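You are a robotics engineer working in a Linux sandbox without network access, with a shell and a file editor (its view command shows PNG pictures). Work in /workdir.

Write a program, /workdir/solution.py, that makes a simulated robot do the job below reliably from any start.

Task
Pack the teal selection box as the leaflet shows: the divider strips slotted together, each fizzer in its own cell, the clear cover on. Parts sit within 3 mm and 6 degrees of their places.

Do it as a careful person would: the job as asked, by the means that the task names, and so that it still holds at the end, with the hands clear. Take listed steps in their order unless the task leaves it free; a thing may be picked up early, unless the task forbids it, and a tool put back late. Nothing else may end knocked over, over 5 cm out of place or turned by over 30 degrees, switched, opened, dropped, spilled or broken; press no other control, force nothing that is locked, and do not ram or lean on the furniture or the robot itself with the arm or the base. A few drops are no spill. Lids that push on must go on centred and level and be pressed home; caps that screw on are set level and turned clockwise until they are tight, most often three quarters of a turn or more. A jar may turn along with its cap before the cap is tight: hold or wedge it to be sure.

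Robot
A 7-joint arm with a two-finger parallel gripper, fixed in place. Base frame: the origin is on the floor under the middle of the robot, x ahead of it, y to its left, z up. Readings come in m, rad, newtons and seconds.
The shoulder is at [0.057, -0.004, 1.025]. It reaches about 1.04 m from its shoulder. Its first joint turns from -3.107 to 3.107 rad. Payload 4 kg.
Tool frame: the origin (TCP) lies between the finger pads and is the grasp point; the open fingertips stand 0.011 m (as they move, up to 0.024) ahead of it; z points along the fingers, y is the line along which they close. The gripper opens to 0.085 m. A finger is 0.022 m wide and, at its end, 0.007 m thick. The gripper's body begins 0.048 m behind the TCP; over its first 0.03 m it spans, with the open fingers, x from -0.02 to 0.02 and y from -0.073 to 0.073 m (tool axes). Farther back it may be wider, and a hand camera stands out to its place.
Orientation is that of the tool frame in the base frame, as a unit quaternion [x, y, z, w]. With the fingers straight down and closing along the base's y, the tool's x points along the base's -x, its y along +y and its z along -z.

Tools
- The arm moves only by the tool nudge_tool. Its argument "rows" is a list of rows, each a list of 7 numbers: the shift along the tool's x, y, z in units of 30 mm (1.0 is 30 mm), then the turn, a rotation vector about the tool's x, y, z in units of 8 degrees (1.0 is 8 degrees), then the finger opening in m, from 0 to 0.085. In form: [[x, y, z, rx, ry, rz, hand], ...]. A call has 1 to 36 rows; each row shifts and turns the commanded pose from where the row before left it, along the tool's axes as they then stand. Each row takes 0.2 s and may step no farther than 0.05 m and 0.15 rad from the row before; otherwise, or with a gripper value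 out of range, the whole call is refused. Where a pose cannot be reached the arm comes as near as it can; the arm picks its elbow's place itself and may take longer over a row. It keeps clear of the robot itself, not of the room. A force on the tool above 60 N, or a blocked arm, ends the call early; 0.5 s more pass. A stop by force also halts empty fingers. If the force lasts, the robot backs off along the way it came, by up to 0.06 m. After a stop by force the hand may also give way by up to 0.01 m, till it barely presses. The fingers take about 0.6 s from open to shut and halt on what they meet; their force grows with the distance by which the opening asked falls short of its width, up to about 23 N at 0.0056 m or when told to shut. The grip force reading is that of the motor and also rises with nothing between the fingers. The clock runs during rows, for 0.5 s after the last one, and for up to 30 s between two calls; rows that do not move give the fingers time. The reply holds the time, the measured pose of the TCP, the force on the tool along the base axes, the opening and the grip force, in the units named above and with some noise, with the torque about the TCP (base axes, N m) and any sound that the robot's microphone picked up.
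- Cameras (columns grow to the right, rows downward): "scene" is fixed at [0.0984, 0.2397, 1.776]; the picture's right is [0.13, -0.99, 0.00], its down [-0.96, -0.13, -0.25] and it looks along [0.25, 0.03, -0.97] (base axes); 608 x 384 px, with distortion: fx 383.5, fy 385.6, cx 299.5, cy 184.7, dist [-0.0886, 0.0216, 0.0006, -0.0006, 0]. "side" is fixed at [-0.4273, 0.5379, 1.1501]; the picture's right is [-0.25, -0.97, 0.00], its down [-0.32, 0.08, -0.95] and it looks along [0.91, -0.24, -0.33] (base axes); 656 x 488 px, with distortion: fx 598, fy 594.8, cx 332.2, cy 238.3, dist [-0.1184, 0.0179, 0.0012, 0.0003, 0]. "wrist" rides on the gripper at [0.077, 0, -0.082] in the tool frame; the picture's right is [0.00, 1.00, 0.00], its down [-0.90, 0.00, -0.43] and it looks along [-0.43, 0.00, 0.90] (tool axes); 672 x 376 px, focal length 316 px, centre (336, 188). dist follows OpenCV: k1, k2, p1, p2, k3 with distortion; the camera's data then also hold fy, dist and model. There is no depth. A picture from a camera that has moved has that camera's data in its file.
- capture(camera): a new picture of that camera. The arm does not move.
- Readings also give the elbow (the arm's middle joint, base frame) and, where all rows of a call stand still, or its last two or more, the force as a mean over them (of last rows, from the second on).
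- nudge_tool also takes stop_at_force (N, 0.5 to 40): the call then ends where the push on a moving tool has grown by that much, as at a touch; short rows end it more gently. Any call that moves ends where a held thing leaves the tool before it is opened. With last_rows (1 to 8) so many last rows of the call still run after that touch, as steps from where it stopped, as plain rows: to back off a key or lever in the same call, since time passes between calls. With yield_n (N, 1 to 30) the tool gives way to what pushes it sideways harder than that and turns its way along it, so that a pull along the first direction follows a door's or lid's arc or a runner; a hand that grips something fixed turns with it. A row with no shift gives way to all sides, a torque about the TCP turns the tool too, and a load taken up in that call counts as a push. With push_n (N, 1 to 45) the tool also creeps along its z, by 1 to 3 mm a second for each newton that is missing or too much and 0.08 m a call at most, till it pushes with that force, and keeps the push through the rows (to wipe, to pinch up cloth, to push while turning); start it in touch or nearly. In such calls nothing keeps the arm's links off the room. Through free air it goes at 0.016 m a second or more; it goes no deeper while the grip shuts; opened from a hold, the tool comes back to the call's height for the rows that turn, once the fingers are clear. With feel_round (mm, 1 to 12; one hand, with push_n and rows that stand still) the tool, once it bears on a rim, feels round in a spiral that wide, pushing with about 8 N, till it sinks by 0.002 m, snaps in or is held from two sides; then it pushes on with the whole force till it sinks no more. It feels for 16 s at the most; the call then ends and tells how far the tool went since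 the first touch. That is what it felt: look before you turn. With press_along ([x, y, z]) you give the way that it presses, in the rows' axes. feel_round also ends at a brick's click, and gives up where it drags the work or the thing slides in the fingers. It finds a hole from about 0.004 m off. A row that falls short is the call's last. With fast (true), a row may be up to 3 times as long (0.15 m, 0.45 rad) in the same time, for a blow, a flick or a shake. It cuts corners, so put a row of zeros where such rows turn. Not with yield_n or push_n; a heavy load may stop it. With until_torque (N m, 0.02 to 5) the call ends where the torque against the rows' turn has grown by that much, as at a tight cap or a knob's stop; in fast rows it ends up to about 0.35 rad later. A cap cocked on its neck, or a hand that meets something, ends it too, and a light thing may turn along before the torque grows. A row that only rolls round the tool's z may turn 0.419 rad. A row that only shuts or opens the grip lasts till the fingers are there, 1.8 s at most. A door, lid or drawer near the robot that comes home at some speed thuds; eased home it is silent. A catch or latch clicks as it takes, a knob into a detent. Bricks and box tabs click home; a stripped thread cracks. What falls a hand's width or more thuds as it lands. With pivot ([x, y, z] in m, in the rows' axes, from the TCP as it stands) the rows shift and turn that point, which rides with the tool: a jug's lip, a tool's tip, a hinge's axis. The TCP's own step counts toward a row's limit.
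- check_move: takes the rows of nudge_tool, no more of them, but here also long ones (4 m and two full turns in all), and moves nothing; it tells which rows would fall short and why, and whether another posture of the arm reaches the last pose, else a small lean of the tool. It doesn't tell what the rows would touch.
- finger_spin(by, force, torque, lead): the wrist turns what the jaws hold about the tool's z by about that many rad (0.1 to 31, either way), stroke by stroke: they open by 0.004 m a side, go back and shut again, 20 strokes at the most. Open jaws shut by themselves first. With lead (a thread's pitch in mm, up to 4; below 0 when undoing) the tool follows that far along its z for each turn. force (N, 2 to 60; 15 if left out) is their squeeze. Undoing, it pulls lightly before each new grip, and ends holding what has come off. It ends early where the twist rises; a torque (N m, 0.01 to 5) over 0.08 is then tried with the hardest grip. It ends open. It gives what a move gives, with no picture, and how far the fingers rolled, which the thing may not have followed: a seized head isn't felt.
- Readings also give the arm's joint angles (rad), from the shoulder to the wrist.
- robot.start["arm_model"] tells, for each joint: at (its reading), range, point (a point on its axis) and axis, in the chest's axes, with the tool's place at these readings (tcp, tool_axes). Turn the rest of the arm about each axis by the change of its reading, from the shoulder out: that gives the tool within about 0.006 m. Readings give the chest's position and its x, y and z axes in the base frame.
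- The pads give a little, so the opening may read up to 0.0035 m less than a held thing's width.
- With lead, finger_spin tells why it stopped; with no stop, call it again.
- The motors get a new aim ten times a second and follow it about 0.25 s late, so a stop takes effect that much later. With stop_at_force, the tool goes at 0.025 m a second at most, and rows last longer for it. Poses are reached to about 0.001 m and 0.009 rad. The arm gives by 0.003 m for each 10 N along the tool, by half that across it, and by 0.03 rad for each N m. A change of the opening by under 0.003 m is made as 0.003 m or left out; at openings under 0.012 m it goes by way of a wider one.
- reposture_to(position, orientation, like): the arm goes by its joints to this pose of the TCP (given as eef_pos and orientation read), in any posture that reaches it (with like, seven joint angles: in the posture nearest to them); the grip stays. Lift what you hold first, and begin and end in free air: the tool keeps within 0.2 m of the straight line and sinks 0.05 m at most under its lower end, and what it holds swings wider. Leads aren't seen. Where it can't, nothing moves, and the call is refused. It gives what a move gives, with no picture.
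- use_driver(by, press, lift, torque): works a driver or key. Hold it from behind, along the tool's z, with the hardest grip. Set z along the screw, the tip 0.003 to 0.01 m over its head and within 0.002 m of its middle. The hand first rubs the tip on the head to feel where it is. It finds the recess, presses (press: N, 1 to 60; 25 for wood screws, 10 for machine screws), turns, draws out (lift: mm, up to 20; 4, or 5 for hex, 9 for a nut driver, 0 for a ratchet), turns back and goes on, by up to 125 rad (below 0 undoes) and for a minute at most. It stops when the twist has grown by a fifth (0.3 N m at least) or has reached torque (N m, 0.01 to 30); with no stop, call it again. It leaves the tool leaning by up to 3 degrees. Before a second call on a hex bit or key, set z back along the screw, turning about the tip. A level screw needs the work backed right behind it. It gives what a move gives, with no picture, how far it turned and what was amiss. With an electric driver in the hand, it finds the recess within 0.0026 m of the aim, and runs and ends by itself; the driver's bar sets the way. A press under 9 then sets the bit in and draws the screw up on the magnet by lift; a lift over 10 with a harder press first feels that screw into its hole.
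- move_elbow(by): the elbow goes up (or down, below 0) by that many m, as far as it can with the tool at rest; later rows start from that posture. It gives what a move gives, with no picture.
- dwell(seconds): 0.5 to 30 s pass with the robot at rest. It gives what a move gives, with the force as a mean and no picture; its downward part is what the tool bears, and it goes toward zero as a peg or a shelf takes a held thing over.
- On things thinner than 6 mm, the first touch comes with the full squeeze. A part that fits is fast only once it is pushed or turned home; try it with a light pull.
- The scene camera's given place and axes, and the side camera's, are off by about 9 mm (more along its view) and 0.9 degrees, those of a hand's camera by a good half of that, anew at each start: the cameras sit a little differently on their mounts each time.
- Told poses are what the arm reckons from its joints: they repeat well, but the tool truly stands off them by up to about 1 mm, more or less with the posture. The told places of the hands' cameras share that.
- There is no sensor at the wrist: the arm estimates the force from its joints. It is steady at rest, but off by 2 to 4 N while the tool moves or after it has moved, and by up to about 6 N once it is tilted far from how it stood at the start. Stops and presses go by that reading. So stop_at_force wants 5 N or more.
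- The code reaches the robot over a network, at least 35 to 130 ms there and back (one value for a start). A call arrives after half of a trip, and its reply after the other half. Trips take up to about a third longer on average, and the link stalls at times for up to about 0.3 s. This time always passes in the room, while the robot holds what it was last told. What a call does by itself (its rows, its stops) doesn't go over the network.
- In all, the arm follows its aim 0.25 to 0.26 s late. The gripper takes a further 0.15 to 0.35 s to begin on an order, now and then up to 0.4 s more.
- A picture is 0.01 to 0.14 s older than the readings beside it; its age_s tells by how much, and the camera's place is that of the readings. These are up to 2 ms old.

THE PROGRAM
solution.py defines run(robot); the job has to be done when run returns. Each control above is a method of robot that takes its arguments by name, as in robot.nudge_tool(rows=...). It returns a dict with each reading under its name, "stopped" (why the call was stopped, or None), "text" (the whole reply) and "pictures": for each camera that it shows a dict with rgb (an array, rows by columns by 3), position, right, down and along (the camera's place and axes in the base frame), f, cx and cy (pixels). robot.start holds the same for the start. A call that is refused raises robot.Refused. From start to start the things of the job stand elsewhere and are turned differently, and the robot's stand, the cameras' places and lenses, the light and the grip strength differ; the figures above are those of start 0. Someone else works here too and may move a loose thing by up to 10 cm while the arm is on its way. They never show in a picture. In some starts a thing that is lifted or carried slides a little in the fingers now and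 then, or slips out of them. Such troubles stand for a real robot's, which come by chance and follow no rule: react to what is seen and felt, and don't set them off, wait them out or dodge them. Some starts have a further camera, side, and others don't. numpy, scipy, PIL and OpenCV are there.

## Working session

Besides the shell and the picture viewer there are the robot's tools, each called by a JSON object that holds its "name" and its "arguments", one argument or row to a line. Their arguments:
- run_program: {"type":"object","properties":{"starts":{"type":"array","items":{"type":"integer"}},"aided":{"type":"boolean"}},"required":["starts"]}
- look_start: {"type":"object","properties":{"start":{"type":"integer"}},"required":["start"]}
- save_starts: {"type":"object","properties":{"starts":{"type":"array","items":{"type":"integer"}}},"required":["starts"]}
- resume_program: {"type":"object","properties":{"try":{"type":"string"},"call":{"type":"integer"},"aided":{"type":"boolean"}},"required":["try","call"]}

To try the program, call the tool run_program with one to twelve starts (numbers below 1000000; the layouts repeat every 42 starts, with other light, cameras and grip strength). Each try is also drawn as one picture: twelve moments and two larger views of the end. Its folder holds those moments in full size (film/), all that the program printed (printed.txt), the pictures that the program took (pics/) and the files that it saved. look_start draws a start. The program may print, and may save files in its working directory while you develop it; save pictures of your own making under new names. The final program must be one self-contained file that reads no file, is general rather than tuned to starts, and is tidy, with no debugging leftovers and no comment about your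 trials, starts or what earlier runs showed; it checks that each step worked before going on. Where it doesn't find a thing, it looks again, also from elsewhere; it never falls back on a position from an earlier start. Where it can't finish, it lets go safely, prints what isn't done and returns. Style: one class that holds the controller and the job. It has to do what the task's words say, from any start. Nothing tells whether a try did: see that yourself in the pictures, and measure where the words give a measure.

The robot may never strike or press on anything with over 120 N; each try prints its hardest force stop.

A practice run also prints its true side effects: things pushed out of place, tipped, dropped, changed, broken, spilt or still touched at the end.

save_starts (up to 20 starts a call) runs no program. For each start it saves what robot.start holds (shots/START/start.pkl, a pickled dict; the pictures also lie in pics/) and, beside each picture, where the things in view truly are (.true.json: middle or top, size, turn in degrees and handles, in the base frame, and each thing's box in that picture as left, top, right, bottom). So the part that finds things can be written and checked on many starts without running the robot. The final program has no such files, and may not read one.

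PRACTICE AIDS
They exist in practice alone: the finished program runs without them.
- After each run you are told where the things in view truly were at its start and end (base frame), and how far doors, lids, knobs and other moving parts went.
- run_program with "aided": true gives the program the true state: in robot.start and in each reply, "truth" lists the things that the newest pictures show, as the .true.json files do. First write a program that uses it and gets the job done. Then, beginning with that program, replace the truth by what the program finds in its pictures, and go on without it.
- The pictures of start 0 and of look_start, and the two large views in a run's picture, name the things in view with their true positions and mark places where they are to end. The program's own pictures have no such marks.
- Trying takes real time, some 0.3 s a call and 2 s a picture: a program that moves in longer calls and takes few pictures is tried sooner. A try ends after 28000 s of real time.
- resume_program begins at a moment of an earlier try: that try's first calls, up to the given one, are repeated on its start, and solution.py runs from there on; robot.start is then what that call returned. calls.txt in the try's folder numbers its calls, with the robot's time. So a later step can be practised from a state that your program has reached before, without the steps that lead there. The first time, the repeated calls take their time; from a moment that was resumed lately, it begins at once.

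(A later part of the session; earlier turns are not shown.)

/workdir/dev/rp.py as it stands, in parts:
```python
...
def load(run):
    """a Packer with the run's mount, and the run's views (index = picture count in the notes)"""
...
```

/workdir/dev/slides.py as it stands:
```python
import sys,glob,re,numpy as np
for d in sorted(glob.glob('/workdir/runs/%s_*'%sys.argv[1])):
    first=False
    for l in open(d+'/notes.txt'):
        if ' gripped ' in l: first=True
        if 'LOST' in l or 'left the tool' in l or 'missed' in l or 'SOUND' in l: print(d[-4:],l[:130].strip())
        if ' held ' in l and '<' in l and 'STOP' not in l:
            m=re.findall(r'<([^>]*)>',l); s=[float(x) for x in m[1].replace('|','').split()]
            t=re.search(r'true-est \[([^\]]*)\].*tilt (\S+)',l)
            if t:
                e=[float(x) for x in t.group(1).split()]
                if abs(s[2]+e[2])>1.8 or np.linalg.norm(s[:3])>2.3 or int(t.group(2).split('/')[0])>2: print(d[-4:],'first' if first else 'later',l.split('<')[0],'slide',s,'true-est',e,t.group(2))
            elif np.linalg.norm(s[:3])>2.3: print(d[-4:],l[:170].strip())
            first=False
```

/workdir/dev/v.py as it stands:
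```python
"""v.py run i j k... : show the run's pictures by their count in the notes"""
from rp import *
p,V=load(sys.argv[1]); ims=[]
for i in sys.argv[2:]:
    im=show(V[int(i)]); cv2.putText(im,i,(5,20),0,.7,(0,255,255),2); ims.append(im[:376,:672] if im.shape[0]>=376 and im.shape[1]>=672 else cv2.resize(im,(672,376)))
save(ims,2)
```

{"name": "run_program", "arguments": {
  "starts": [88,93,97,85,87,94,109,89,90,91,92,95],
  "aided": true
}}

```text
start 88: the program ran to its end; ended at 629 s after 371 calls; force stops 0; side effects: none; picture: runs/016_start88/film.png
truly, at the start (base frame, m): selection box middle [0.553, 0.252, 0.754], turned -42.0 degrees; long divider strip middle [0.712, 0.028, 0.758], turned -47.0 degrees; selection box cover middle [0.845, 0.019, 0.772], turned 133.0 degrees; short divider strip middle [0.653, 0.057, 0.759], turned -47.0 degrees; short divider strip middle [0.737, -0.032, 0.759], turned -47.0 degrees; short divider strip middle [0.678, -0.003, 0.759], turned -47.0 degrees; heart fizzer middle [0.371, 0.369, 0.763], turned -150.0 degrees; star fizzer middle [0.451, 0.401, 0.763], turned -50.0 degrees; egg fizzer middle [0.264, 0.49, 0.763], turned -50.0 degrees; round fizzer middle [0.369, 0.496, 0.763], turned -50.0 degrees; clover fizzer middle [0.409, 0.448, 0.763], turned -50.0 degrees; flower fizzer middle [0.288, 0.557, 0.761], turned -112.0 degrees; square fizzer middle [0.425, 0.521, 0.756], turned -131.0 degrees; hexagon fizzer middle [0.269, 0.424, 0.763], turned -167.0 degrees; fizzer board middle [0.357, 0.445, 0.744], turned -50.0 degrees; leaflet middle [0.701, 0.405, 0.873], turned -45.0 degrees
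truly, at the end (base frame, m): selection box middle [0.552, 0.252, 0.754], turned -42.0 degrees; long divider strip middle [0.552, 0.252, 0.755], turned -42.0 degrees; selection box cover middle [0.552, 0.253, 0.774], turned 138.0 degrees; short divider strip middle [0.552, 0.252, 0.755], turned 48.0 degrees; short divider strip middle [0.513, 0.286, 0.755], turned 48.0 degrees; short divider strip middle [0.591, 0.217, 0.755], turned 48.0 degrees; heart fizzer middle [0.512, 0.325, 0.76], turned -42.0 degrees; star fizzer middle [0.551, 0.29, 0.76], turned -40.0 degrees; egg fizzer middle [0.589, 0.253, 0.76], turned -42.0 degrees; round fizzer middle [0.628, 0.219, 0.76], turned -57.0 degrees; clover fizzer middle [0.476, 0.284, 0.76], turned -41.0 degrees; flower fizzer middle [0.516, 0.25, 0.76], turned -102.0 degrees; square fizzer middle [0.553, 0.215, 0.76], turned -133.0 degrees; hexagon fizzer middle [0.593, 0.181, 0.76], turned -162.0 degrees; leaflet middle [0.701, 0.405, 0.873], turned -45.0 degrees; fizzer board middle [0.357, 0.445, 0.744], turned -50.0 degrees
truly, parts that move: mould lid turns from 0 (shut) to 172 (open) degrees: -0 at the start, -0 to -0 on the way, -0 at the end; kitchen scale tare button slides from 0 (shut) to 2 (open) mm: -0 at the start, -0 to -0 on the way, -0 at the end
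The box is packed.
real 974 s, cpu 27 s, 107 pictures

start 93: the program ran to its end; ended at 598 s after 363 calls; force stops 0; side effects: none; picture: runs/016_start93/film.png
truly, at the start (base frame, m): selection box middle [0.53, 0.375, 0.754], turned -45.0 degrees; long divider strip middle [0.662, 0.141, 0.758], turned -43.0 degrees; selection box cover middle [0.794, 0.132, 0.774], turned 142.0 degrees; short divider strip middle [0.602, 0.166, 0.758], turned -43.0 degrees; short divider strip middle [0.692, 0.083, 0.758], turned -43.0 degrees; short divider strip middle [0.631, 0.107, 0.758], turned -43.0 degrees; heart fizzer middle [0.288, 0.579, 0.763], turned -60.0 degrees; star fizzer middle [0.432, 0.498, 0.763], turned -49.0 degrees; egg fizzer middle [0.204, 0.63, 0.754], turned 64.0 degrees; round fizzer middle [0.366, 0.444, 0.763], turned 29.0 degrees; clover fizzer middle [0.363, 0.606, 0.763], turned 52.0 degrees; flower fizzer middle [0.185, 0.566, 0.76], turned 33.0 degrees; square fizzer middle [0.308, 0.64, 0.763], turned -49.0 degrees; hexagon fizzer middle [0.248, 0.52, 0.763], turned -84.0 degrees; strip and cover board middle [0.69, 0.171, 0.748], turned -43.0 degrees; leaflet middle [0.666, 0.511, 0.873], turned -45.0 degrees
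truly, at the end (base frame, m): selection box middle [0.531, 0.374, 0.754], turned -45.0 degrees; long divider strip middle [0.531, 0.375, 0.755], turned -45.0 degrees; selection box cover middle [0.531, 0.375, 0.774], turned 135.0 degrees; short divider strip middle [0.531, 0.374, 0.755], turned 45.0 degrees; short divider strip middle [0.494, 0.411, 0.755], turned 45.0 degrees; short divider strip middle [0.568, 0.338, 0.755], turned 46.0 degrees; heart fizzer middle [0.496, 0.448, 0.76], turned -45.0 degrees; star fizzer middle [0.534, 0.412, 0.76], turned -43.0 degrees; egg fizzer middle [0.569, 0.375, 0.76], turned -44.0 degrees; round fizzer middle [0.605, 0.338, 0.76], turned 36.0 degrees; clover fizzer middle [0.458, 0.411, 0.76], turned 45.0 degrees; flower fizzer middle [0.494, 0.374, 0.76], turned 15.0 degrees; square fizzer middle [0.531, 0.337, 0.76], turned -46.0 degrees; hexagon fizzer middle [0.568, 0.301, 0.76], turned -105.0 degrees; leaflet middle [0.666, 0.511, 0.873], turned -45.0 degrees; fizzer board middle [0.337, 0.541, 0.744], turned -49.0 degrees
truly, parts that move: mould lid turns from 0 (shut) to 172 (open) degrees: -0 at the start, -0 to -0 on the way, -0 at the end; kitchen scale tare button slides from 0 (shut) to 2 (open) mm: -0 at the start, -0 to -0 on the way, -0 at the end
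The box is packed.
real 892 s, cpu 31 s, 106 pictures

start 97: the program ran to its end; ended at 579 s after 366 calls; force stops 0; side effects: none; picture: runs/016_start97/film.png
truly, at the start (base frame, m): selection box middle [0.485, 0.329, 0.754], turned -41.0 degrees; long divider strip middle [0.662, 0.149, 0.758], turned -47.0 degrees; selection box cover middle [0.802, 0.133, 0.772], turned 134.0 degrees; short divider strip middle [0.604, 0.178, 0.759], turned -47.0 degrees; short divider strip middle [0.687, 0.089, 0.759], turned -47.0 degrees; short divider strip middle [0.629, 0.117, 0.759], turned -47.0 degrees; heart fizzer middle [0.206, 0.526, 0.756], turned -47.0 degrees; star fizzer middle [0.446, 0.514, 0.763], turned 15.0 degrees; egg fizzer middle [0.269, 0.548, 0.763], turned 172.0 degrees; round fizzer middle [0.338, 0.598, 0.763], turned -45.0 degrees; clover fizzer middle [0.358, 0.53, 0.763], turned -51.0 degrees; flower fizzer middle [0.377, 0.436, 0.763], turned 53.0 degrees; square fizzer middle [0.299, 0.441, 0.76], turned -138.0 degrees; hexagon fizzer middle [0.292, 0.696, 0.76], turned -53.0 degrees; strip and cover board middle [0.691, 0.176, 0.748], turned -47.0 degrees
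truly, at the end (base frame, m): selection box middle [0.484, 0.329, 0.754], turned -42.0 degrees; long divider strip middle [0.484, 0.329, 0.755], turned -42.0 degrees; selection box cover middle [0.483, 0.329, 0.774], turned 138.0 degrees; short divider strip middle [0.484, 0.329, 0.755], turned 48.0 degrees; short divider strip middle [0.445, 0.364, 0.755], turned 48.0 degrees; short divider strip middle [0.523, 0.295, 0.755], turned 48.0 degrees; heart fizzer middle [0.445, 0.399, 0.76], turned -42.0 degrees; star fizzer middle [0.483, 0.368, 0.76], turned 30.0 degrees; egg fizzer middle [0.521, 0.331, 0.76], turned -40.0 degrees; round fizzer middle [0.56, 0.297, 0.76], turned -57.0 degrees; clover fizzer middle [0.408, 0.361, 0.76], turned -42.0 degrees; flower fizzer middle [0.447, 0.326, 0.76], turned 79.0 degrees; square fizzer middle [0.486, 0.293, 0.76], turned -133.0 degrees; hexagon fizzer middle [0.524, 0.258, 0.76], turned -43.0 degrees; leaflet middle [0.666, 0.511, 0.873], turned -45.0 degrees; strip and cover board middle [0.692, 0.176, 0.748], turned -47.0 degrees
truly, parts that move: kitchen scale tare button slides from 0 (shut) to 2 (open) mm: -0 at the start, -0 to -0 on the way, -0 at the end
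The box is packed.
real 949 s, cpu 27 s, 107 pictures

start 85: the program ran to its end; ended at 656 s after 390 calls; force stops 0; side effects: none; picture: runs/016_start85/film.png
truly, at the start (base frame, m): selection box middle [0.499, 0.41, 0.754], turned -50.0 degrees; long divider strip middle [0.629, 0.169, 0.758], turned -48.0 degrees; selection box cover middle [0.688, 0.222, 0.774], turned -48.0 degrees; short divider strip middle [0.571, 0.199, 0.758], turned -48.0 degrees; short divider strip middle [0.653, 0.108, 0.758], turned -48.0 degrees; short divider strip middle [0.595, 0.138, 0.758], turned -48.0 degrees; heart fizzer middle [0.216, 0.699, 0.759], turned 155.0 degrees; star fizzer middle [0.393, 0.538, 0.763], turned -168.0 degrees; egg fizzer middle [0.172, 0.615, 0.763], turned 144.0 degrees; round fizzer middle [0.265, 0.605, 0.763], turned -47.0 degrees; clover fizzer middle [0.334, 0.584, 0.763], turned -92.0 degrees; flower fizzer middle [0.251, 0.507, 0.763], turned 64.0 degrees; square fizzer middle [0.325, 0.693, 0.756], turned 121.0 degrees; hexagon fizzer middle [0.207, 0.546, 0.763], turned 23.0 degrees; leaflet middle [0.618, 0.557, 0.873], turned -45.0 degrees; strip and cover board middle [0.659, 0.196, 0.748], turned -48.0 degrees
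truly, at the end (base frame, m): selection box middle [0.501, 0.411, 0.754], turned -49.0 degrees; long divider strip middle [0.501, 0.41, 0.755], turned -49.0 degrees; selection box cover middle [0.5, 0.411, 0.774], turned -49.0 degrees; short divider strip middle [0.501, 0.411, 0.755], turned 41.0 degrees; short divider strip middle [0.467, 0.45, 0.755], turned 41.0 degrees; short divider strip middle [0.535, 0.371, 0.755], turned 41.0 degrees; heart fizzer middle [0.471, 0.486, 0.76], turned -49.0 degrees; star fizzer middle [0.504, 0.447, 0.76], turned 167.0 degrees; egg fizzer middle [0.538, 0.408, 0.76], turned -48.0 degrees; round fizzer middle [0.571, 0.368, 0.76], turned -64.0 degrees; clover fizzer middle [0.43, 0.453, 0.76], turned -50.0 degrees; flower fizzer middle [0.463, 0.413, 0.76], turned 11.0 degrees; square fizzer middle [0.497, 0.373, 0.76], turned 131.0 degrees; hexagon fizzer middle [0.532, 0.336, 0.76], turned 10.0 degrees; leaflet middle [0.618, 0.557, 0.873], turned -45.0 degrees; strip and cover board middle [0.659, 0.196, 0.748], turned -48.0 degrees
truly, parts that move: mould lid turns from 0 (shut) to 172 (open) degrees: -0 at the start, -0 to -0 on the way, -0 at the end; kitchen scale tare button slides from 0 (shut) to 2 (open) mm: -0 at the start, -0 to -0 on the way, -0 at the end
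The box is packed.
real 1034 s, cpu 30 s, 110 pictures

start 87: the program ran to its end; ended at 671 s after 409 calls; force stops 0; side effects: none; picture: runs/016_start87/film.png
truly, at the start (base frame, m): selection box middle [0.478, 0.374, 0.754], turned -61.0 degrees; long divider strip middle [0.642, 0.166, 0.758], turned -48.0 degrees; selection box cover middle [0.701, 0.219, 0.774], turned -48.0 degrees; short divider strip middle [0.584, 0.196, 0.758], turned -48.0 degrees; short divider strip middle [0.666, 0.105, 0.758], turned -48.0 degrees; short divider strip middle [0.608, 0.135, 0.758], turned -48.0 degrees; heart fizzer middle [0.245, 0.591, 0.763], turned -66.0 degrees; star fizzer middle [0.381, 0.518, 0.763], turned 158.0 degrees; egg fizzer middle [0.199, 0.618, 0.763], turned -45.0 degrees; round fizzer middle [0.34, 0.579, 0.763], turned 75.0 degrees; clover fizzer middle [0.237, 0.497, 0.759], turned 106.0 degrees; flower fizzer middle [0.322, 0.451, 0.763], turned -88.0 degrees; square fizzer middle [0.233, 0.707, 0.76], turned 141.0 degrees; hexagon fizzer middle [0.144, 0.593, 0.76], turned -145.0 degrees; strip and cover board middle [0.672, 0.193, 0.748], turned -48.0 degrees
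truly, at the end (base frame, m): selection box middle [0.478, 0.373, 0.754], turned -62.0 degrees; long divider strip middle [0.478, 0.373, 0.755], turned -62.0 degrees; selection box cover middle [0.477, 0.373, 0.774], turned -62.0 degrees; short divider strip middle [0.478, 0.373, 0.755], turned 28.0 degrees; short divider strip middle [0.453, 0.419, 0.755], turned 28.0 degrees; short divider strip middle [0.503, 0.328, 0.755], turned 28.0 degrees; heart fizzer middle [0.464, 0.454, 0.76], turned -62.0 degrees; star fizzer middle [0.487, 0.41, 0.76], turned 84.0 degrees; egg fizzer middle [0.512, 0.362, 0.76], turned -61.0 degrees; round fizzer middle [0.539, 0.318, 0.76], turned 63.0 degrees; clover fizzer middle [0.417, 0.428, 0.76], turned 119.0 degrees; flower fizzer middle [0.441, 0.384, 0.76], turned -121.0 degrees; square fizzer middle [0.467, 0.337, 0.76], turned -149.0 degrees; hexagon fizzer middle [0.491, 0.292, 0.76], turned -61.0 degrees; leaflet middle [0.63, 0.546, 0.873], turned -45.0 degrees; strip and cover board middle [0.672, 0.193, 0.748], turned -48.0 degrees
truly, parts that move: kitchen scale tare button slides from 0 (shut) to 2 (open) mm: -0 at the start, -0 to -0 on the way, -0 at the end
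The box is packed.
real 990 s, cpu 32 s, 114 pictures

start 94: the program ran to its end; ended at 574 s after 354 calls; force stops 0; side effects: none; picture: runs/016_start94/film.png
truly, at the start (base frame, m): selection box middle [0.498, 0.419, 0.754], turned 48.0 degrees; long divider strip middle [0.663, 0.209, 0.758], turned -47.0 degrees; selection box cover middle [0.721, 0.263, 0.774], turned -47.0 degrees; short divider strip middle [0.605, 0.238, 0.758], turned -47.0 degrees; short divider strip middle [0.688, 0.149, 0.758], turned -47.0 degrees; short divider strip middle [0.629, 0.178, 0.758], turned -47.0 degrees; heart fizzer middle [0.365, 0.535, 0.763], turned -96.0 degrees; star fizzer middle [0.292, 0.768, 0.76], turned -62.0 degrees; egg fizzer middle [0.253, 0.604, 0.763], turned 99.0 degrees; round fizzer middle [0.328, 0.668, 0.763], turned -83.0 degrees; clover fizzer middle [0.395, 0.634, 0.763], turned -123.0 degrees; flower fizzer middle [0.218, 0.673, 0.763], turned -44.0 degrees; square fizzer middle [0.287, 0.524, 0.76], turned -130.0 degrees; hexagon fizzer middle [0.339, 0.471, 0.76], turned 39.0 degrees; strip and cover board middle [0.693, 0.236, 0.748], turned -47.0 degrees
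truly, at the end (base frame, m): selection box middle [0.5, 0.42, 0.754], turned 50.0 degrees; long divider strip middle [0.5, 0.42, 0.755], turned 50.0 degrees; selection box cover middle [0.5, 0.42, 0.774], turned 50.0 degrees; short divider strip middle [0.5, 0.42, 0.755], turned -40.0 degrees; short divider strip middle [0.534, 0.459, 0.755], turned -40.0 degrees; short divider strip middle [0.467, 0.38, 0.755], turned -40.0 degrees; heart fizzer middle [0.57, 0.461, 0.76], turned -129.0 degrees; star fizzer middle [0.536, 0.42, 0.76], turned 160.0 degrees; egg fizzer middle [0.501, 0.383, 0.76], turned -133.0 degrees; round fizzer middle [0.47, 0.343, 0.76], turned -103.0 degrees; clover fizzer middle [0.529, 0.496, 0.76], turned -132.0 degrees; flower fizzer middle [0.497, 0.456, 0.76], turned -71.0 degrees; square fizzer middle [0.463, 0.417, 0.76], turned -128.0 degrees; hexagon fizzer middle [0.429, 0.377, 0.76], turned 50.0 degrees; leaflet middle [0.661, 0.583, 0.873], turned -45.0 degrees; fizzer board middle [0.331, 0.617, 0.744], turned -45.0 degrees
truly, parts that move: kitchen scale tare button slides from 0 (shut) to 2 (open) mm: -0 at the start, -0 to -0 on the way, -0 at the end
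The box is packed.
real 946 s, cpu 27 s, 103 pictures

start 109: the program ran to its end; ended at 213 s after 123 calls; force stops 0; side effects: none; picture: runs/016_start109/film.png
truly, at the start (base frame, m): selection box middle [0.534, 0.451, 0.754], turned -47.0 degrees; long divider strip middle [0.673, 0.218, 0.758], turned -45.0 degrees; selection box cover middle [0.729, 0.274, 0.774], turned -45.0 degrees; short divider strip middle [0.614, 0.245, 0.758], turned -45.0 degrees; short divider strip middle [0.7, 0.159, 0.758], turned -45.0 degrees; short divider strip middle [0.641, 0.186, 0.758], turned -45.0 degrees; heart fizzer middle [0.35, 0.452, 0.758], turned -7.0 degrees; star fizzer middle [0.395, 0.556, 0.763], turned -46.0 degrees; egg fizzer middle [0.306, 0.55, 0.763], turned -47.0 degrees; round fizzer middle [0.346, 0.677, 0.763], turned 43.0 degrees; clover fizzer middle [0.383, 0.616, 0.763], turned -52.0 degrees; flower fizzer middle [0.356, 0.514, 0.763], turned -52.0 degrees; square fizzer middle [0.276, 0.772, 0.755], turned 35.0 degrees; hexagon fizzer middle [0.255, 0.602, 0.763], turned -158.0 degrees; strip and cover board middle [0.701, 0.246, 0.748], turned -45.0 degrees; leaflet middle [0.666, 0.581, 0.873], turned -45.0 degrees
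truly, at the end (base frame, m): selection box middle [0.533, 0.451, 0.754], turned -47.0 degrees; long divider strip middle [0.533, 0.451, 0.755], turned -47.0 degrees; selection box cover middle [0.729, 0.274, 0.774], turned -45.0 degrees; short divider strip middle [0.533, 0.451, 0.755], turned 43.0 degrees; short divider strip middle [0.498, 0.489, 0.755], turned 43.0 degrees; short divider strip middle [0.639, 0.186, 0.759], turned -45.0 degrees; heart fizzer middle [0.35, 0.452, 0.758], turned -7.0 degrees; star fizzer middle [0.395, 0.556, 0.763], turned -46.0 degrees; egg fizzer middle [0.306, 0.55, 0.763], turned -47.0 degrees; round fizzer middle [0.346, 0.677, 0.763], turned 43.0 degrees; clover fizzer middle [0.383, 0.616, 0.763], turned -52.0 degrees; flower fizzer middle [0.356, 0.514, 0.763], turned -52.0 degrees; square fizzer middle [0.276, 0.772, 0.755], turned 35.0 degrees; hexagon fizzer middle [0.255, 0.602, 0.763], turned -158.0 degrees; strip and cover board middle [0.701, 0.246, 0.748], turned -45.0 degrees; measuring jug middle [0.947, 0.276, 0.812], turned -45.0 degrees
Stopped because the right strip could not be seated. Not in place: right strip, heart fizzer, star fizzer, egg fizzer, round fizzer, clover fizzer, flower fizzer, square fizzer, hexagon fizzer, cover.
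real 336 s, cpu 10 s, 40 pictures

start 89: the program ran to its end; ended at 590 s after 371 calls; force stops 0; side effects: none; picture: runs/016_start89/film.png
truly, at the start (base frame, m): selection box middle [0.498, 0.306, 0.754], turned -51.0 degrees; long divider strip middle [0.673, 0.077, 0.758], turned -45.0 degrees; selection box cover middle [0.729, 0.133, 0.774], turned -45.0 degrees; short divider strip middle [0.614, 0.103, 0.758], turned -45.0 degrees; short divider strip middle [0.7, 0.017, 0.758], turned -45.0 degrees; short divider strip middle [0.641, 0.044, 0.758], turned -45.0 degrees; heart fizzer middle [0.195, 0.476, 0.76], turned -63.0 degrees; star fizzer middle [0.376, 0.566, 0.759], turned -95.0 degrees; egg fizzer middle [0.284, 0.613, 0.763], turned 81.0 degrees; round fizzer middle [0.274, 0.433, 0.763], turned 142.0 degrees; clover fizzer middle [0.355, 0.493, 0.763], turned -55.0 degrees; flower fizzer middle [0.32, 0.379, 0.763], turned -38.0 degrees; square fizzer middle [0.405, 0.431, 0.763], turned -50.0 degrees; hexagon fizzer middle [0.261, 0.515, 0.763], turned -12.0 degrees; leaflet middle [0.666, 0.44, 0.873], turned -45.0 degrees; fizzer board middle [0.303, 0.494, 0.744], turned -55.0 degrees
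truly, at the end (base frame, m): selection box middle [0.497, 0.306, 0.754], turned -49.0 degrees; long divider strip middle [0.497, 0.306, 0.755], turned -49.0 degrees; selection box cover middle [0.498, 0.306, 0.774], turned -49.0 degrees; short divider strip middle [0.497, 0.306, 0.755], turned 41.0 degrees; short divider strip middle [0.462, 0.346, 0.755], turned 41.0 degrees; short divider strip middle [0.531, 0.267, 0.755], turned 41.0 degrees; heart fizzer middle [0.466, 0.381, 0.76], turned -51.0 degrees; star fizzer middle [0.502, 0.344, 0.76], turned -117.0 degrees; egg fizzer middle [0.534, 0.303, 0.76], turned -49.0 degrees; round fizzer middle [0.568, 0.265, 0.76], turned 129.0 degrees; clover fizzer middle [0.426, 0.348, 0.76], turned -49.0 degrees; flower fizzer middle [0.46, 0.307, 0.76], turned -48.0 degrees; square fizzer middle [0.494, 0.269, 0.76], turned -48.0 degrees; hexagon fizzer middle [0.528, 0.23, 0.76], turned -49.0 degrees; leaflet middle [0.666, 0.44, 0.873], turned -45.0 degrees; fizzer board middle [0.303, 0.494, 0.744], turned -55.0 degrees
truly, parts that move: mould lid turns from 0 (shut) to 172 (open) degrees: -0 at the start, -0 to -0 on the way, -0 at the end; kitchen scale tare button slides from 0 (shut) to 2 (open) mm: -0 at the start, -0 to -0 on the way, -0 at the end
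The box is packed.
real 951 s, cpu 28 s, 109 pictures

start 90: the program ran to its end; ended at 602 s after 355 calls; force stops 0; side effects: none; picture: runs/016_start90/film.png
truly, at the start (base frame, m): selection box middle [0.466, 0.322, 0.754], turned -49.0 degrees; long divider strip middle [0.635, 0.085, 0.758], turned -44.0 degrees; selection box cover middle [0.69, 0.142, 0.774], turned -44.0 degrees; short divider strip middle [0.575, 0.112, 0.758], turned -44.0 degrees; short divider strip middle [0.662, 0.026, 0.758], turned -44.0 degrees; short divider strip middle [0.602, 0.052, 0.758], turned -44.0 degrees; heart fizzer middle [0.302, 0.39, 0.763], turned -97.0 degrees; star fizzer middle [0.36, 0.575, 0.76], turned 40.0 degrees; egg fizzer middle [0.232, 0.557, 0.763], turned -158.0 degrees; round fizzer middle [0.298, 0.561, 0.763], turned -50.0 degrees; clover fizzer middle [0.339, 0.513, 0.763], turned -50.0 degrees; flower fizzer middle [0.347, 0.432, 0.763], turned -180.0 degrees; square fizzer middle [0.276, 0.627, 0.763], turned 133.0 degrees; hexagon fizzer middle [0.212, 0.488, 0.763], turned -103.0 degrees; fizzer board middle [0.286, 0.51, 0.744], turned -50.0 degrees; kitchen scale tare button middle [0.302, 0.712, 0.759], slid to -0.0 (shut 0.0, open 0.002)
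truly, at the end (base frame, m): selection box middle [0.465, 0.321, 0.754], turned -48.0 degrees; long divider strip middle [0.465, 0.321, 0.755], turned -48.0 degrees; selection box cover middle [0.466, 0.321, 0.774], turned -48.0 degrees; short divider strip middle [0.466, 0.321, 0.755], turned 42.0 degrees; short divider strip middle [0.431, 0.361, 0.755], turned 42.0 degrees; short divider strip middle [0.5, 0.283, 0.755], turned 42.0 degrees; heart fizzer middle [0.434, 0.396, 0.76], turned -47.0 degrees; star fizzer middle [0.467, 0.36, 0.76], turned 21.0 degrees; egg fizzer middle [0.502, 0.319, 0.76], turned -46.0 degrees; round fizzer middle [0.538, 0.282, 0.76], turned -52.0 degrees; clover fizzer middle [0.394, 0.362, 0.76], turned -47.0 degrees; flower fizzer middle [0.428, 0.323, 0.76], turned -168.0 degrees; square fizzer middle [0.464, 0.285, 0.76], turned 133.0 degrees; hexagon fizzer middle [0.499, 0.247, 0.76], turned -107.0 degrees; leaflet middle [0.657, 0.447, 0.873], turned -45.0 degrees; fizzer board middle [0.286, 0.51, 0.744], turned -50.0 degrees
truly, parts that move: kitchen scale tare button slides from 0 (shut) to 2 (open) mm: -0 at the start, -0 to -0 on the way, -0 at the end; mould lid turns from 0 (shut) to 172 (open) degrees: -0 at the start, -0 to -0 on the way, -0 at the end
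The box is packed.
real 905 s, cpu 27 s, 105 pictures

start 91: the program ran to its end; ended at 577 s after 354 calls; force stops 0; side effects: none; picture: runs/016_start91/film.png
truly, at the start (base frame, m): selection box middle [0.545, 0.264, 0.754], turned -51.0 degrees; long divider strip middle [0.691, 0.027, 0.758], turned -45.0 degrees; selection box cover middle [0.747, 0.083, 0.774], turned -45.0 degrees; short divider strip middle [0.632, 0.054, 0.758], turned -45.0 degrees; short divider strip middle [0.718, -0.032, 0.758], turned -45.0 degrees; short divider strip middle [0.659, -0.006, 0.758], turned -45.0 degrees; heart fizzer middle [0.347, 0.401, 0.763], turned -48.0 degrees; star fizzer middle [0.454, 0.413, 0.763], turned -48.0 degrees; egg fizzer middle [0.254, 0.42, 0.76], turned -58.0 degrees; round fizzer middle [0.416, 0.536, 0.76], turned 158.0 degrees; clover fizzer middle [0.41, 0.459, 0.763], turned -48.0 degrees; flower fizzer middle [0.36, 0.307, 0.76], turned -141.0 degrees; square fizzer middle [0.349, 0.57, 0.763], turned -127.0 degrees; hexagon fizzer middle [0.322, 0.472, 0.763], turned 166.0 degrees; fizzer board middle [0.358, 0.453, 0.744], turned -48.0 degrees; leaflet middle [0.701, 0.405, 0.873], turned -45.0 degrees
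truly, at the end (base frame, m): selection box middle [0.544, 0.264, 0.754], turned -50.0 degrees; long divider strip middle [0.544, 0.264, 0.755], turned -50.0 degrees; selection box cover middle [0.544, 0.265, 0.774], turned -50.0 degrees; short divider strip middle [0.544, 0.264, 0.755], turned 40.0 degrees; short divider strip middle [0.511, 0.304, 0.755], turned 40.0 degrees; short divider strip middle [0.578, 0.224, 0.755], turned 40.0 degrees; heart fizzer middle [0.516, 0.339, 0.76], turned -50.0 degrees; star fizzer middle [0.548, 0.302, 0.76], turned -53.0 degrees; egg fizzer middle [0.58, 0.26, 0.76], turned -50.0 degrees; round fizzer middle [0.615, 0.221, 0.76], turned 168.0 degrees; clover fizzer middle [0.475, 0.307, 0.76], turned -51.0 degrees; flower fizzer middle [0.508, 0.267, 0.76], turned -171.0 degrees; square fizzer middle [0.541, 0.228, 0.76], turned -139.0 degrees; hexagon fizzer middle [0.573, 0.187, 0.76], turned 131.0 degrees; leaflet middle [0.701, 0.405, 0.873], turned -45.0 degrees; fizzer board middle [0.358, 0.453, 0.744], turned -48.0 degrees
truly, parts that move: mould lid turns from 0 (shut) to 172 (open) degrees: -0 at the start, -0 to -0 on the way, -0 at the end; kitchen scale tare button slides from 0 (shut) to 2 (open) mm: -0 at the start, -0 to -0 on the way, -0 at the end
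The box is packed.
real 884 s, cpu 28 s, 105 pictures

start 92: the program ran to its end; ended at 93 s after 54 calls; force stops 0; side effects: none; picture: runs/016_start92/film.png
truly, at the start (base frame, m): selection box middle [0.642, 0.326, 0.754], turned -53.0 degrees; long divider strip middle [0.777, 0.099, 0.758], turned -46.0 degrees; selection box cover middle [0.834, 0.153, 0.774], turned -46.0 degrees; short divider strip middle [0.718, 0.127, 0.758], turned -46.0 degrees; short divider strip middle [0.802, 0.039, 0.758], turned -46.0 degrees; short divider strip middle [0.743, 0.067, 0.758], turned -46.0 degrees; heart fizzer middle [0.483, 0.431, 0.763], turned -25.0 degrees; star fizzer middle [0.487, 0.566, 0.763], turned -103.0 degrees; egg fizzer middle [0.266, 0.494, 0.754], turned 137.0 degrees; round fizzer middle [0.349, 0.575, 0.763], turned -107.0 degrees; clover fizzer middle [0.46, 0.494, 0.763], turned -130.0 degrees; flower fizzer middle [0.447, 0.38, 0.763], turned 20.0 degrees; square fizzer middle [0.406, 0.625, 0.763], turned -123.0 degrees; hexagon fizzer middle [0.385, 0.505, 0.763], turned -117.0 degrees; strip and cover board middle [0.805, 0.127, 0.748], turned -46.0 degrees
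truly, at the end (base frame, m): selection box middle [0.642, 0.326, 0.754], turned -53.0 degrees; long divider strip middle [0.777, 0.099, 0.758], turned -46.0 degrees; selection box cover middle [0.834, 0.153, 0.774], turned -46.0 degrees; short divider strip middle [0.718, 0.127, 0.758], turned -46.0 degrees; short divider strip middle [0.802, 0.039, 0.758], turned -46.0 degrees; short divider strip middle [0.743, 0.067, 0.758], turned -46.0 degrees; heart fizzer middle [0.483, 0.431, 0.763], turned -25.0 degrees; star fizzer middle [0.487, 0.566, 0.763], turned -103.0 degrees; egg fizzer middle [0.266, 0.494, 0.754], turned 137.0 degrees; round fizzer middle [0.349, 0.575, 0.763], turned -107.0 degrees; clover fizzer middle [0.46, 0.494, 0.763], turned -130.0 degrees; flower fizzer middle [0.447, 0.38, 0.763], turned 20.0 degrees; square fizzer middle [0.406, 0.625, 0.763], turned -123.0 degrees; hexagon fizzer middle [0.385, 0.505, 0.763], turned -117.0 degrees; strip and cover board middle [0.805, 0.127, 0.748], turned -46.0 degrees; measuring jug middle [1.054, 0.17, 0.812], turned -45.0 degrees
Stopped because the long strip could not be seated. Not in place: long strip, middle strip, left strip, right strip, heart fizzer, star fizzer, egg fizzer, round fizzer, clover fizzer, flower fizzer, square fizzer, hexagon fizzer, cover.
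real 121 s, cpu 17 s, 24 pictures

start 95: the program ran to its end; ended at 594 s after 358 calls; force stops 0; side effects: none; picture: runs/016_start95/film.png
truly, at the start (base frame, m): selection box middle [0.568, 0.323, 0.754], turned -50.0 degrees; long divider strip middle [0.711, 0.088, 0.758], turned -44.0 degrees; selection box cover middle [0.766, 0.145, 0.774], turned -44.0 degrees; short divider strip middle [0.651, 0.114, 0.758], turned -44.0 degrees; short divider strip middle [0.739, 0.029, 0.758], turned -44.0 degrees; short divider strip middle [0.679, 0.055, 0.758], turned -44.0 degrees; heart fizzer middle [0.417, 0.6, 0.76], turned 35.0 degrees; star fizzer middle [0.498, 0.479, 0.763], turned -121.0 degrees; egg fizzer middle [0.35, 0.385, 0.759], turned 87.0 degrees; round fizzer middle [0.331, 0.577, 0.763], turned 164.0 degrees; clover fizzer middle [0.418, 0.518, 0.763], turned -45.0 degrees; flower fizzer middle [0.403, 0.414, 0.763], turned -45.0 degrees; square fizzer middle [0.266, 0.56, 0.763], turned 25.0 degrees; hexagon fizzer middle [0.314, 0.503, 0.763], turned -45.0 degrees
truly, at the end (base frame, m): selection box middle [0.568, 0.322, 0.754], turned -52.0 degrees; long divider strip middle [0.568, 0.322, 0.755], turned -52.0 degrees; selection box cover middle [0.567, 0.322, 0.774], turned -52.0 degrees; short divider strip middle [0.568, 0.322, 0.755], turned 38.0 degrees; short divider strip middle [0.536, 0.363, 0.755], turned 38.0 degrees; short divider strip middle [0.6, 0.282, 0.755], turned 38.0 degrees; heart fizzer middle [0.543, 0.399, 0.76], turned -53.0 degrees; star fizzer middle [0.575, 0.359, 0.76], turned -126.0 degrees; egg fizzer middle [0.604, 0.317, 0.76], turned -52.0 degrees; round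 fizzer middle [0.637, 0.277, 0.76], turned 168.0 degrees; clover fizzer middle [0.499, 0.367, 0.76], turned -52.0 degrees; flower fizzer middle [0.531, 0.327, 0.76], turned -51.0 degrees; square fizzer middle [0.562, 0.286, 0.76], turned 37.0 degrees; hexagon fizzer middle [0.595, 0.245, 0.76], turned -52.0 degrees; leaflet middle [0.701, 0.475, 0.873], turned -45.0 degrees; strip and cover board middle [0.739, 0.117, 0.748], turned -44.0 degrees
truly, parts that move: mould lid turns from 0 (shut) to 172 (open) degrees: -0 at the start, -0 to -0 on the way, -0 at the end; kitchen scale tare button slides from 0 (shut) to 2 (open) mm: -0 at the start, -0 to -0 on the way, -0 at the end
The box is packed.
real 938 s, cpu 25 s, 105 pictures
```

```bash
cd /workdir; ls runs/016_start92; cut -c1-230 runs/016_start92/notes.txt | head -30; echo; cut -c1-230 runs/016_start109/notes.txt | tail -28; python3 dev/slides.py 016
```

```text
calls.txt
film
film.png
log.pkl
notes.txt
pics
printed.txt
solution.py
22/9 calibration [-0.52 -2.28 4.29] [0.51 -0.16 -0.41] [1.00 0.97 1.00 0.88 0.96 0.99 1.00] 0.18 <640.6 325.6 740.0 | 0.00 0.00 127.18>
24/10 label 0.86 0.00
26/11 rack 0.34 <788.9 107.1 769.5 | 0.00 0.00 -45.63>
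28/12 rack 0.45 <618.1 303.3 769.5 | 0.00 0.00 -53.13>
28/12 cover spot cover <821.7 166.9 747.5 | 0.00 0.00 0.00> 0.0849 | true-est [12.30 -13.90 0.00] yaw -46.0 tilt 0/0.0
30/13 strip long strip <620.3 300.5 769.5 | 0.00 0.00 -53.13> 0.0323 <3.6 0.0 0.0 | 0.00 0.00 0.00> | true-est [156.70 -201.50 -0.50] yaw 7.1 tilt 0/0.0
33/14 rack 0.33 <655.7 253.5 769.5 | 0.00 0.00 -53.13>
35/15 rack 0.45 <619.3 300.9 769.5 | 0.00 0.00 -53.13>
35/15 cover spot cover <821.7 166.9 747.5 | 0.00 0.00 0.00> 0.0736 | true-est [12.30 -13.90 0.00] yaw -46.0 tilt 0/0.0
37/16 strip long strip <620.1 299.9 769.5 | 0.00 0.00 -53.13> 0.0323 <1.2 0.0 0.0 | 0.00 0.00 0.00> | true-est [156.90 -200.90 -0.50] yaw 7.1 tilt 0/0.0
39/17 rack 0.33 <655.7 253.5 769.5 | 0.00 0.00 -53.13>
41/18 rack 0.45 <619.3 300.9 769.5 | 0.00 0.00 -53.13>
41/18 cover spot cover <821.7 166.9 747.5 | 0.00 0.00 0.00> 0.0647 | true-est [12.30 -13.90 0.00] yaw -46.0 tilt 0/0.0
43/19 strip long strip <620.2 299.8 769.5 | 0.00 0.00 -53.13> 0.0323 <1.4 0.0 0.0 | 0.00 0.00 0.00> | true-est [156.80 -200.80 -0.50] yaw 7.1 tilt 0/0.0
45/20 rack 0.34 <654.5 254.7 769.5 | 0.00 0.00 -53.13>
47/21 rack 0.45 <619.3 300.9 769.5 | 0.00 0.00 -53.13>
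47/21 cover spot cover <821.7 164.9 747.5 | 0.00 0.00 3.00> 0.0516 | true-est [12.30 -11.90 0.00] yaw -49.0 tilt 0/0.0
49/22 strip long strip <617.7 303.0 769.5 | -0.00 -0.00 -53.13> 0.0333 <-2.6 -0.0 0.0 | 0.00 -0.00 0.00> | true-est [159.30 -204.00 -0.50] yaw 7.1 tilt 0/0.0
51/23 rack 0.33 <788.9 107.1 769.5 | 0.00 0.00 -45.63>
53/24 rack 0.45 <620.5 299.7 769.5 | 0.00 0.00 -53.13>
53/24 cover spot cover <831.7 154.9 747.5 | 0.00 0.00 132.00> 0.14 | true-est [2.30 -1.90 0.00] yaw 2.0 tilt 0/0.0

81/26 box 0.99 <0.2 -0.4 -0.0 | 0.00 0.00 -0.06>
83/27 held left strip <499.8 490.1 795.9 | -0.05 -0.04 42.88> 1.00 <0.0 -0.0 -0.0 | 0.00 -0.00 0.03> | true-est [-0.80 -1.10 -0.90] yaw 0.1 tilt 0/0.0
83/27 box 1.00 <0.1 0.3 -0.0 | 0.00 0.00 0.05>
87/27 eased 0.0008 <0.1 0.0 -0.3 | 0.09 -0.00 -0.10> [1.90 -2.20 4.10] [0.16 0.49 0.0200]
91/28 box 0.99 <0.0 -0.1 -0.0 | 0.00 -0.00 0.24>
93/29 box 0.99 <0.1 -0.0 -0.0 | 0.00 -0.00 -0.01>
93/29 check 0.98
93/29 misplacement left strip <499.5 490.1 766.0 | -0.04 0.09 42.94> <0.7 0.5 -0.0 | -0.00 0.10 -0.04> | true-est [-1.40 -1.10 0.00] yaw 0.1 tilt 0/0.1
95/30 strip right strip <641.2 185.7 769.5 | 0.00 0.00 -45.09> 1.00 <0.7 -0.7 0.0 | -0.00 0.00 0.13> | true-est [-1.20 -0.70 0.50] yaw 0.1 tilt 0/0.0
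97/31 strip right strip <641.2 185.4 769.5 | 0.00 0.00 -44.92> 0.95 <0.3 -0.2 0.0 | -0.00 0.00 0.17> | true-est [-1.20 -0.40 0.50] yaw -0.1 tilt 0/0.0
99/31 at grasp <0.3 -0.3 0.4 | 0.11 -0.04 0.00>
100/31 gripped right strip <641.2 185.6 770.3 | -0.35 0.12 -45.03> 0.0023 0.0030 30.80 <17.7 0.0 11.4 | 179.89 -0.00 -0.07> | true-est [-1.10 -0.60 -0.30] yaw 0.0 tilt 0/0.4
102/31 STOP stopped in row 5: the held thing left the tool; the commanded pose is now the measured one
102/31 short <-78.4 179.8 -0.4 | -0.10 0.23 80.53> [0.42 0.86 0.11 1.18 -0.0890 1.11 -0.96]
103/31 LOST right strip <622.6 216.4 847.4 | 170.42 -57.95 0.18>
105/32 box 0.99 <-0.1 0.1 -0.0 | 0.00 0.00 -0.01>
107/33 box 0.99 <-0.1 -0.1 -0.0 | 0.00 0.00 0.06>
107/33 check 0.0083
109/34 strip right strip <635.0 201.2 836.1 | -0.11 -0.13 -44.91> 0.52 <1.3 -4.5 0.0 | -0.00 -0.00 -7.35> | true-est [4.00 -15.20 -66.10] yaw -0.1 tilt 0/0.2
111/35 strip right strip <631.3 199.9 836.1 | -0.11 -0.13 -45.28> 0.32 <-1.7 -3.6 -0.0 | 0.00 -0.00 -0.37> | true-est [7.70 -13.90 -66.10] yaw 0.3 tilt 0/0.2
113/36 rack 0.93 <571.9 397.1 769.5 | 0.00 0.00 -46.72>
113/36 cover spot cover <729.5 274.3 747.5 | 0.00 0.00 135.00> 0.96 | true-est [-0.50 -0.30 0.00] yaw 0.0 tilt 0/0.0
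115/37 strip right strip <538.6 365.7 769.5 | -0.00 -0.00 -46.91> 0.40 <0.0 0.3 0.0 | -0.00 -0.00 -0.19> | true-est [-5.60 85.30 -3.50] yaw 89.9 tilt 0/0.0
117/38 rack 0.93 <573.1 395.9 769.5 | 0.00 0.00 -46.72>
117/38 cover spot cover <731.5 274.3 747.5 | 0.00 0.00 135.00> 0.95 | true-est [-2.50 -0.30 0.00] yaw 0.0 tilt 0/0.0
119/39 strip right strip <539.9 364.7 769.5 | -0.00 -0.00 -47.00> 0.38 <0.0 0.5 0.0 | 0.00 -0.00 -0.28> | true-est [-6.90 86.30 -3.50] yaw 90.0 tilt 0/0.0
122/40 rack 0.92 <601.9 446.3 769.5 | 0.00 0.00 -46.72>
122/40 cover spot cover <729.5 274.3 747.5 | 0.00 0.00 135.00> 0.95 | true-est [-0.50 -0.30 0.00] yaw 0.0 tilt 0/0.0
t109 102/31 STOP stopped in row 5: the held thing left the tool; the commanded pose is now the measured one
t109 103/31 LOST right strip <622.6 216.4 847.4 | 170.42 -57.95 0.18>
rt87 later 105/33 held right strip  slide [-0.0, 0.1, 0.0, 0.0, 0.0, -0.1] true-est [-1.0, 0.6, -1.9] 0/0.1
rt87 170/49 STOP stopped in row 3: the held thing left the tool; the commanded pose is now the measured one
rt87 first 223/63 held round fizzer  slide [0.0, 0.0, 0.0, 0.0, 0.0, 0.0] true-est [0.9, 1.3, 1.9] 0/0.1
rt87 first 287/81 held square fizzer  slide [0.0, 0.0, 0.0, 0.0, 0.0, 0.0] true-est [0.5, 1.2, 1.0] 4/0.1
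rt87 309/86 STOP stopped in row 7: the held thing left the tool; the commanded pose is now the measured one
rt87 310/86 LOST hexagon fizzer <226.6 512.6 841.3 | 157.76 83.46 18.49>
rt88 first 59/20 held middle strip  slide [-0.7, 0.1, 0.0, -0.0, -0.0, -0.01] true-est [1.1, -0.6, -2.0] 2/0.1
rt88 278/78 STOP stopped in row 9: the held thing left the tool; the commanded pose is now the measured one
rt88 279/78 LOST square fizzer <487.5 369.3 838.0 | 163.74 74.49 0.18>
rt91 first 277/81 held square fizzer  slide [0.0, 0.0, 0.0, 0.0, 0.0, 0.0] true-est [-1.1, 0.4, 1.9] 0/0.0
rt94 first 277/79 held square fizzer  slide [0.0, 0.0, 0.0, 0.0, 0.0, 0.0] true-est [1.2, 0.5, -0.1] 4/0.1
rt97 first 279/79 held square fizzer  slide [0.0, 0.0, 0.0, 0.0, 0.0, 0.0] true-est [1.3, 0.8, -1.4] 4/0.0
```

```bash
cd /workdir/dev; cat > lost.py <<'E'
import sys,glob,pickle,numpy as np
np.set_printoptions(precision=0,suppress=True)
for d in sorted(sum([glob.glob('/workdir/runs/%s_*'%a) for a in sys.argv[1:]],[])):
    try: L=pickle.load(open(d+'/log.pkl','rb'))['log']
    except Exception: continue
    notes=[l for l in open(d+'/notes.txt')]
    for l in notes:
        if ' LOST ' in l:
            n=int(l.split('/')[0]); g=[x for x in notes if ' gripped ' in x and int(x.split('/')[0])<n][-1]; k=int(g.split('/')[0])
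            print(d[-12:],l.split('<')[0])
            o0=L[k-1][2]
            for name,kw,o in L[k:n]:
                if 'eef_pos' in o and n-k<8: print('      ',name,len(kw.get('rows',[])),'t %.1f'%(o['time_s']-o0['time_s']),(np.array(o['eef_pos'])-o0['eef_pos'])*1e3,'w %.1f'%(o['grip_width']*1e3),(o['stopped'] or '')[:20])
            nm=l.split()[2]; nm={'middle':'short','left':'short','right':'short'}.get(nm,nm)
            for name,kw,o in L[n:]:
                t=o.get('truth') if name=='capture' else None
                t=[x for x in (t['things'] if isinstance(t,dict) else t or []) if nm in x['name'] and 'board' not in x['name']]
                if t:
                    x=min(t,key=lambda x:np.linalg.norm(np.array(x['centre'])-L[n-1][2]['eef_pos']))
                    if np.linalg.norm(np.array(x['centre'])-L[n-1][2]['eef_pos'])<.2: print('       lies at',(np.array(x['centre'])-o0['eef_pos']*np.array([1,1,0]))*1e3,'tilt',x['tilt']); break
E
python3 lost.py 012 013 014 016; python3 v.py 016_92 11 12 14 23
```

```text
s/012_start0 151/49 LOST heart fizzer 
       nudge_tool 4 t 1.4 [ 0. -0. 14.] w 32.7 
       nudge_tool 8 t 3.2 [-4.  5. 66.] w 0.0 stopped in row 8: th
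       nudge_tool 2 t 4.1 [-4.  5. 66.] w 0.0 
       lies at [ -5.   3. 760.] tilt 90
/014_start45 446/129 LOST cover 
       lies at [-213.  165.  792.] tilt 11
/014_start46 136/42 LOST heart fizzer 
       nudge_tool 4 t 1.4 [ 0.  0. 15.] w 33.2 
       nudge_tool 10 t 3.4 [ 56. -18.  45.] w 22.0 stopped in row 8: th
       nudge_tool 2 t 4.5 [ 56. -18.  45.] w 0.0 
       lies at [ 37. -12. 763.] tilt 0
/014_start67 153/45 LOST heart fizzer 
       nudge_tool 1 t 0.8 [0. 0. 0.] w 29.0 
       nudge_tool 2 t 2.2 [-3.  2.  4.] w 0.0 stopped in row 2: th
       nudge_tool 3 t 3.4 [-3.  2.  4.] w 0.0 
       lies at [  1.   4. 760.] tilt 0
016_start109 103/31 LOST right strip 
       nudge_tool 4 t 1.4 [-0.  0. 15.] w 2.3 
       nudge_tool 15 t 2.8 [-6. 18. 66.] w 0.0 stopped in row 5: th
       nudge_tool 2 t 3.8 [-6. 18. 66.] w 0.0 
       lies at [ 11. -11. 759.] tilt 0
/016_start87 310/86 LOST hexagon fizzer 
       nudge_tool 4 t 1.5 [-0.  1. 15.] w 34.1 
       nudge_tool 20 t 3.5 [ 88. -74.  55.] w 0.0 stopped in row 7: th
       nudge_tool 2 t 4.5 [ 88. -74.  55.] w 0.0 
       lies at [  9. -55. 757.] tilt 90
/016_start88 279/78 LOST square fizzer 
       nudge_tool 4 t 1.4 [-1. -0. 15.] w 30.7 
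       nudge_tool 16 t 3.7 [  64. -152.   55.] w 0.0 stopped in row 9: th
       nudge_tool 2 t 4.7 [  64. -152.   55.] w 0.0 
       lies at [ 43. -97. 763.] tilt 0
```

View /workdir/dev/m.png

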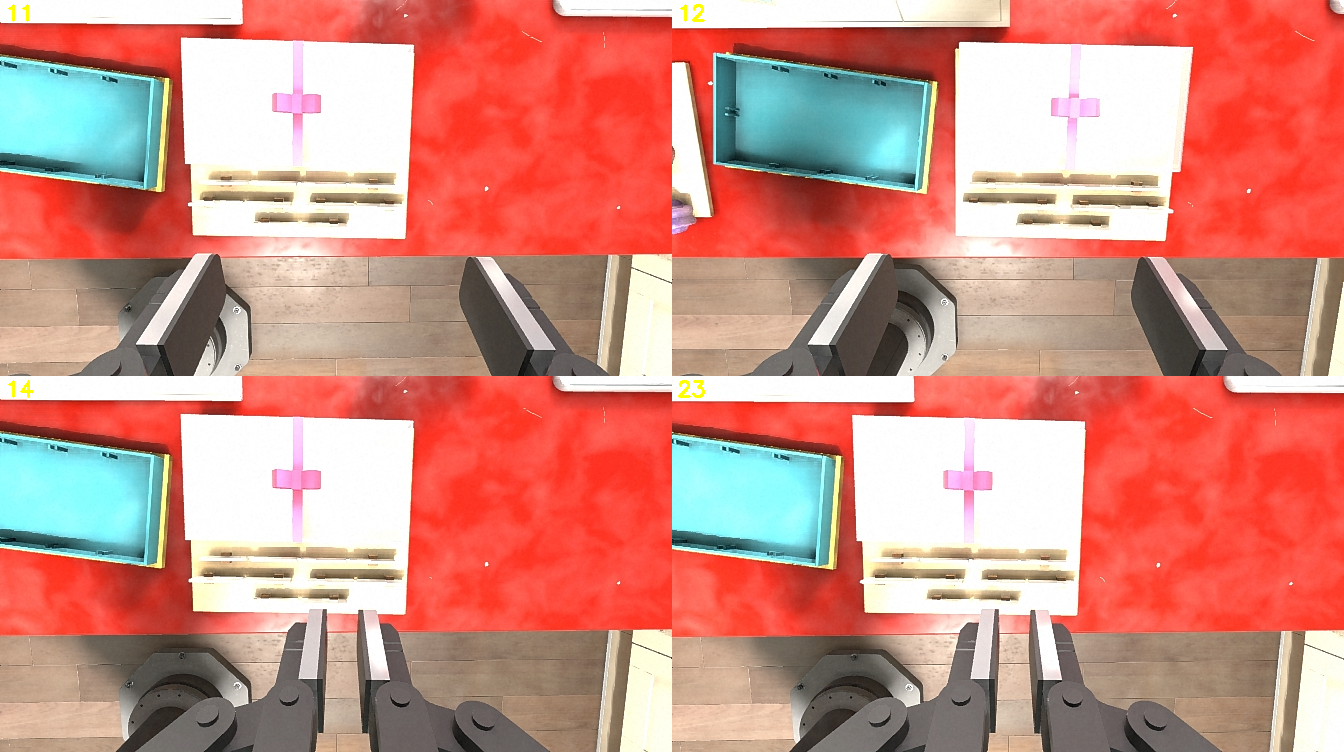

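```bash
cd /workdir/dev; python3 v.py 016_92 1 2 5 8 10 13; ls ../shots | wc -l; ls ../shots/0 ../shots/0/pics; ls ../runs/016_start92/pics | head -5; cat ../runs/016_start92/pics/000_wrist.json
```

```text
46
../shots/0:
pics
start.pkl

../shots/0/pics:
000_scene.json
000_scene.png
000_scene.true.json
000_side.json
000_side.png
000_side.true.json
000_wrist.json
000_wrist.png
000_wrist.true.json
000_scene.json
000_scene.png
000_side.json
000_side.png
000_wrist.json
{"position": [0.4168, -0.0289, 1.0695], "right": [-0.002, 1.0, 0.0001], "down": [0.9029, 0.0018, 0.43], "along": [0.43, 0.0009, -0.9029], "f": 315.6, "cx": 336.0, "cy": 188.0, "age_s": 0.038}
```

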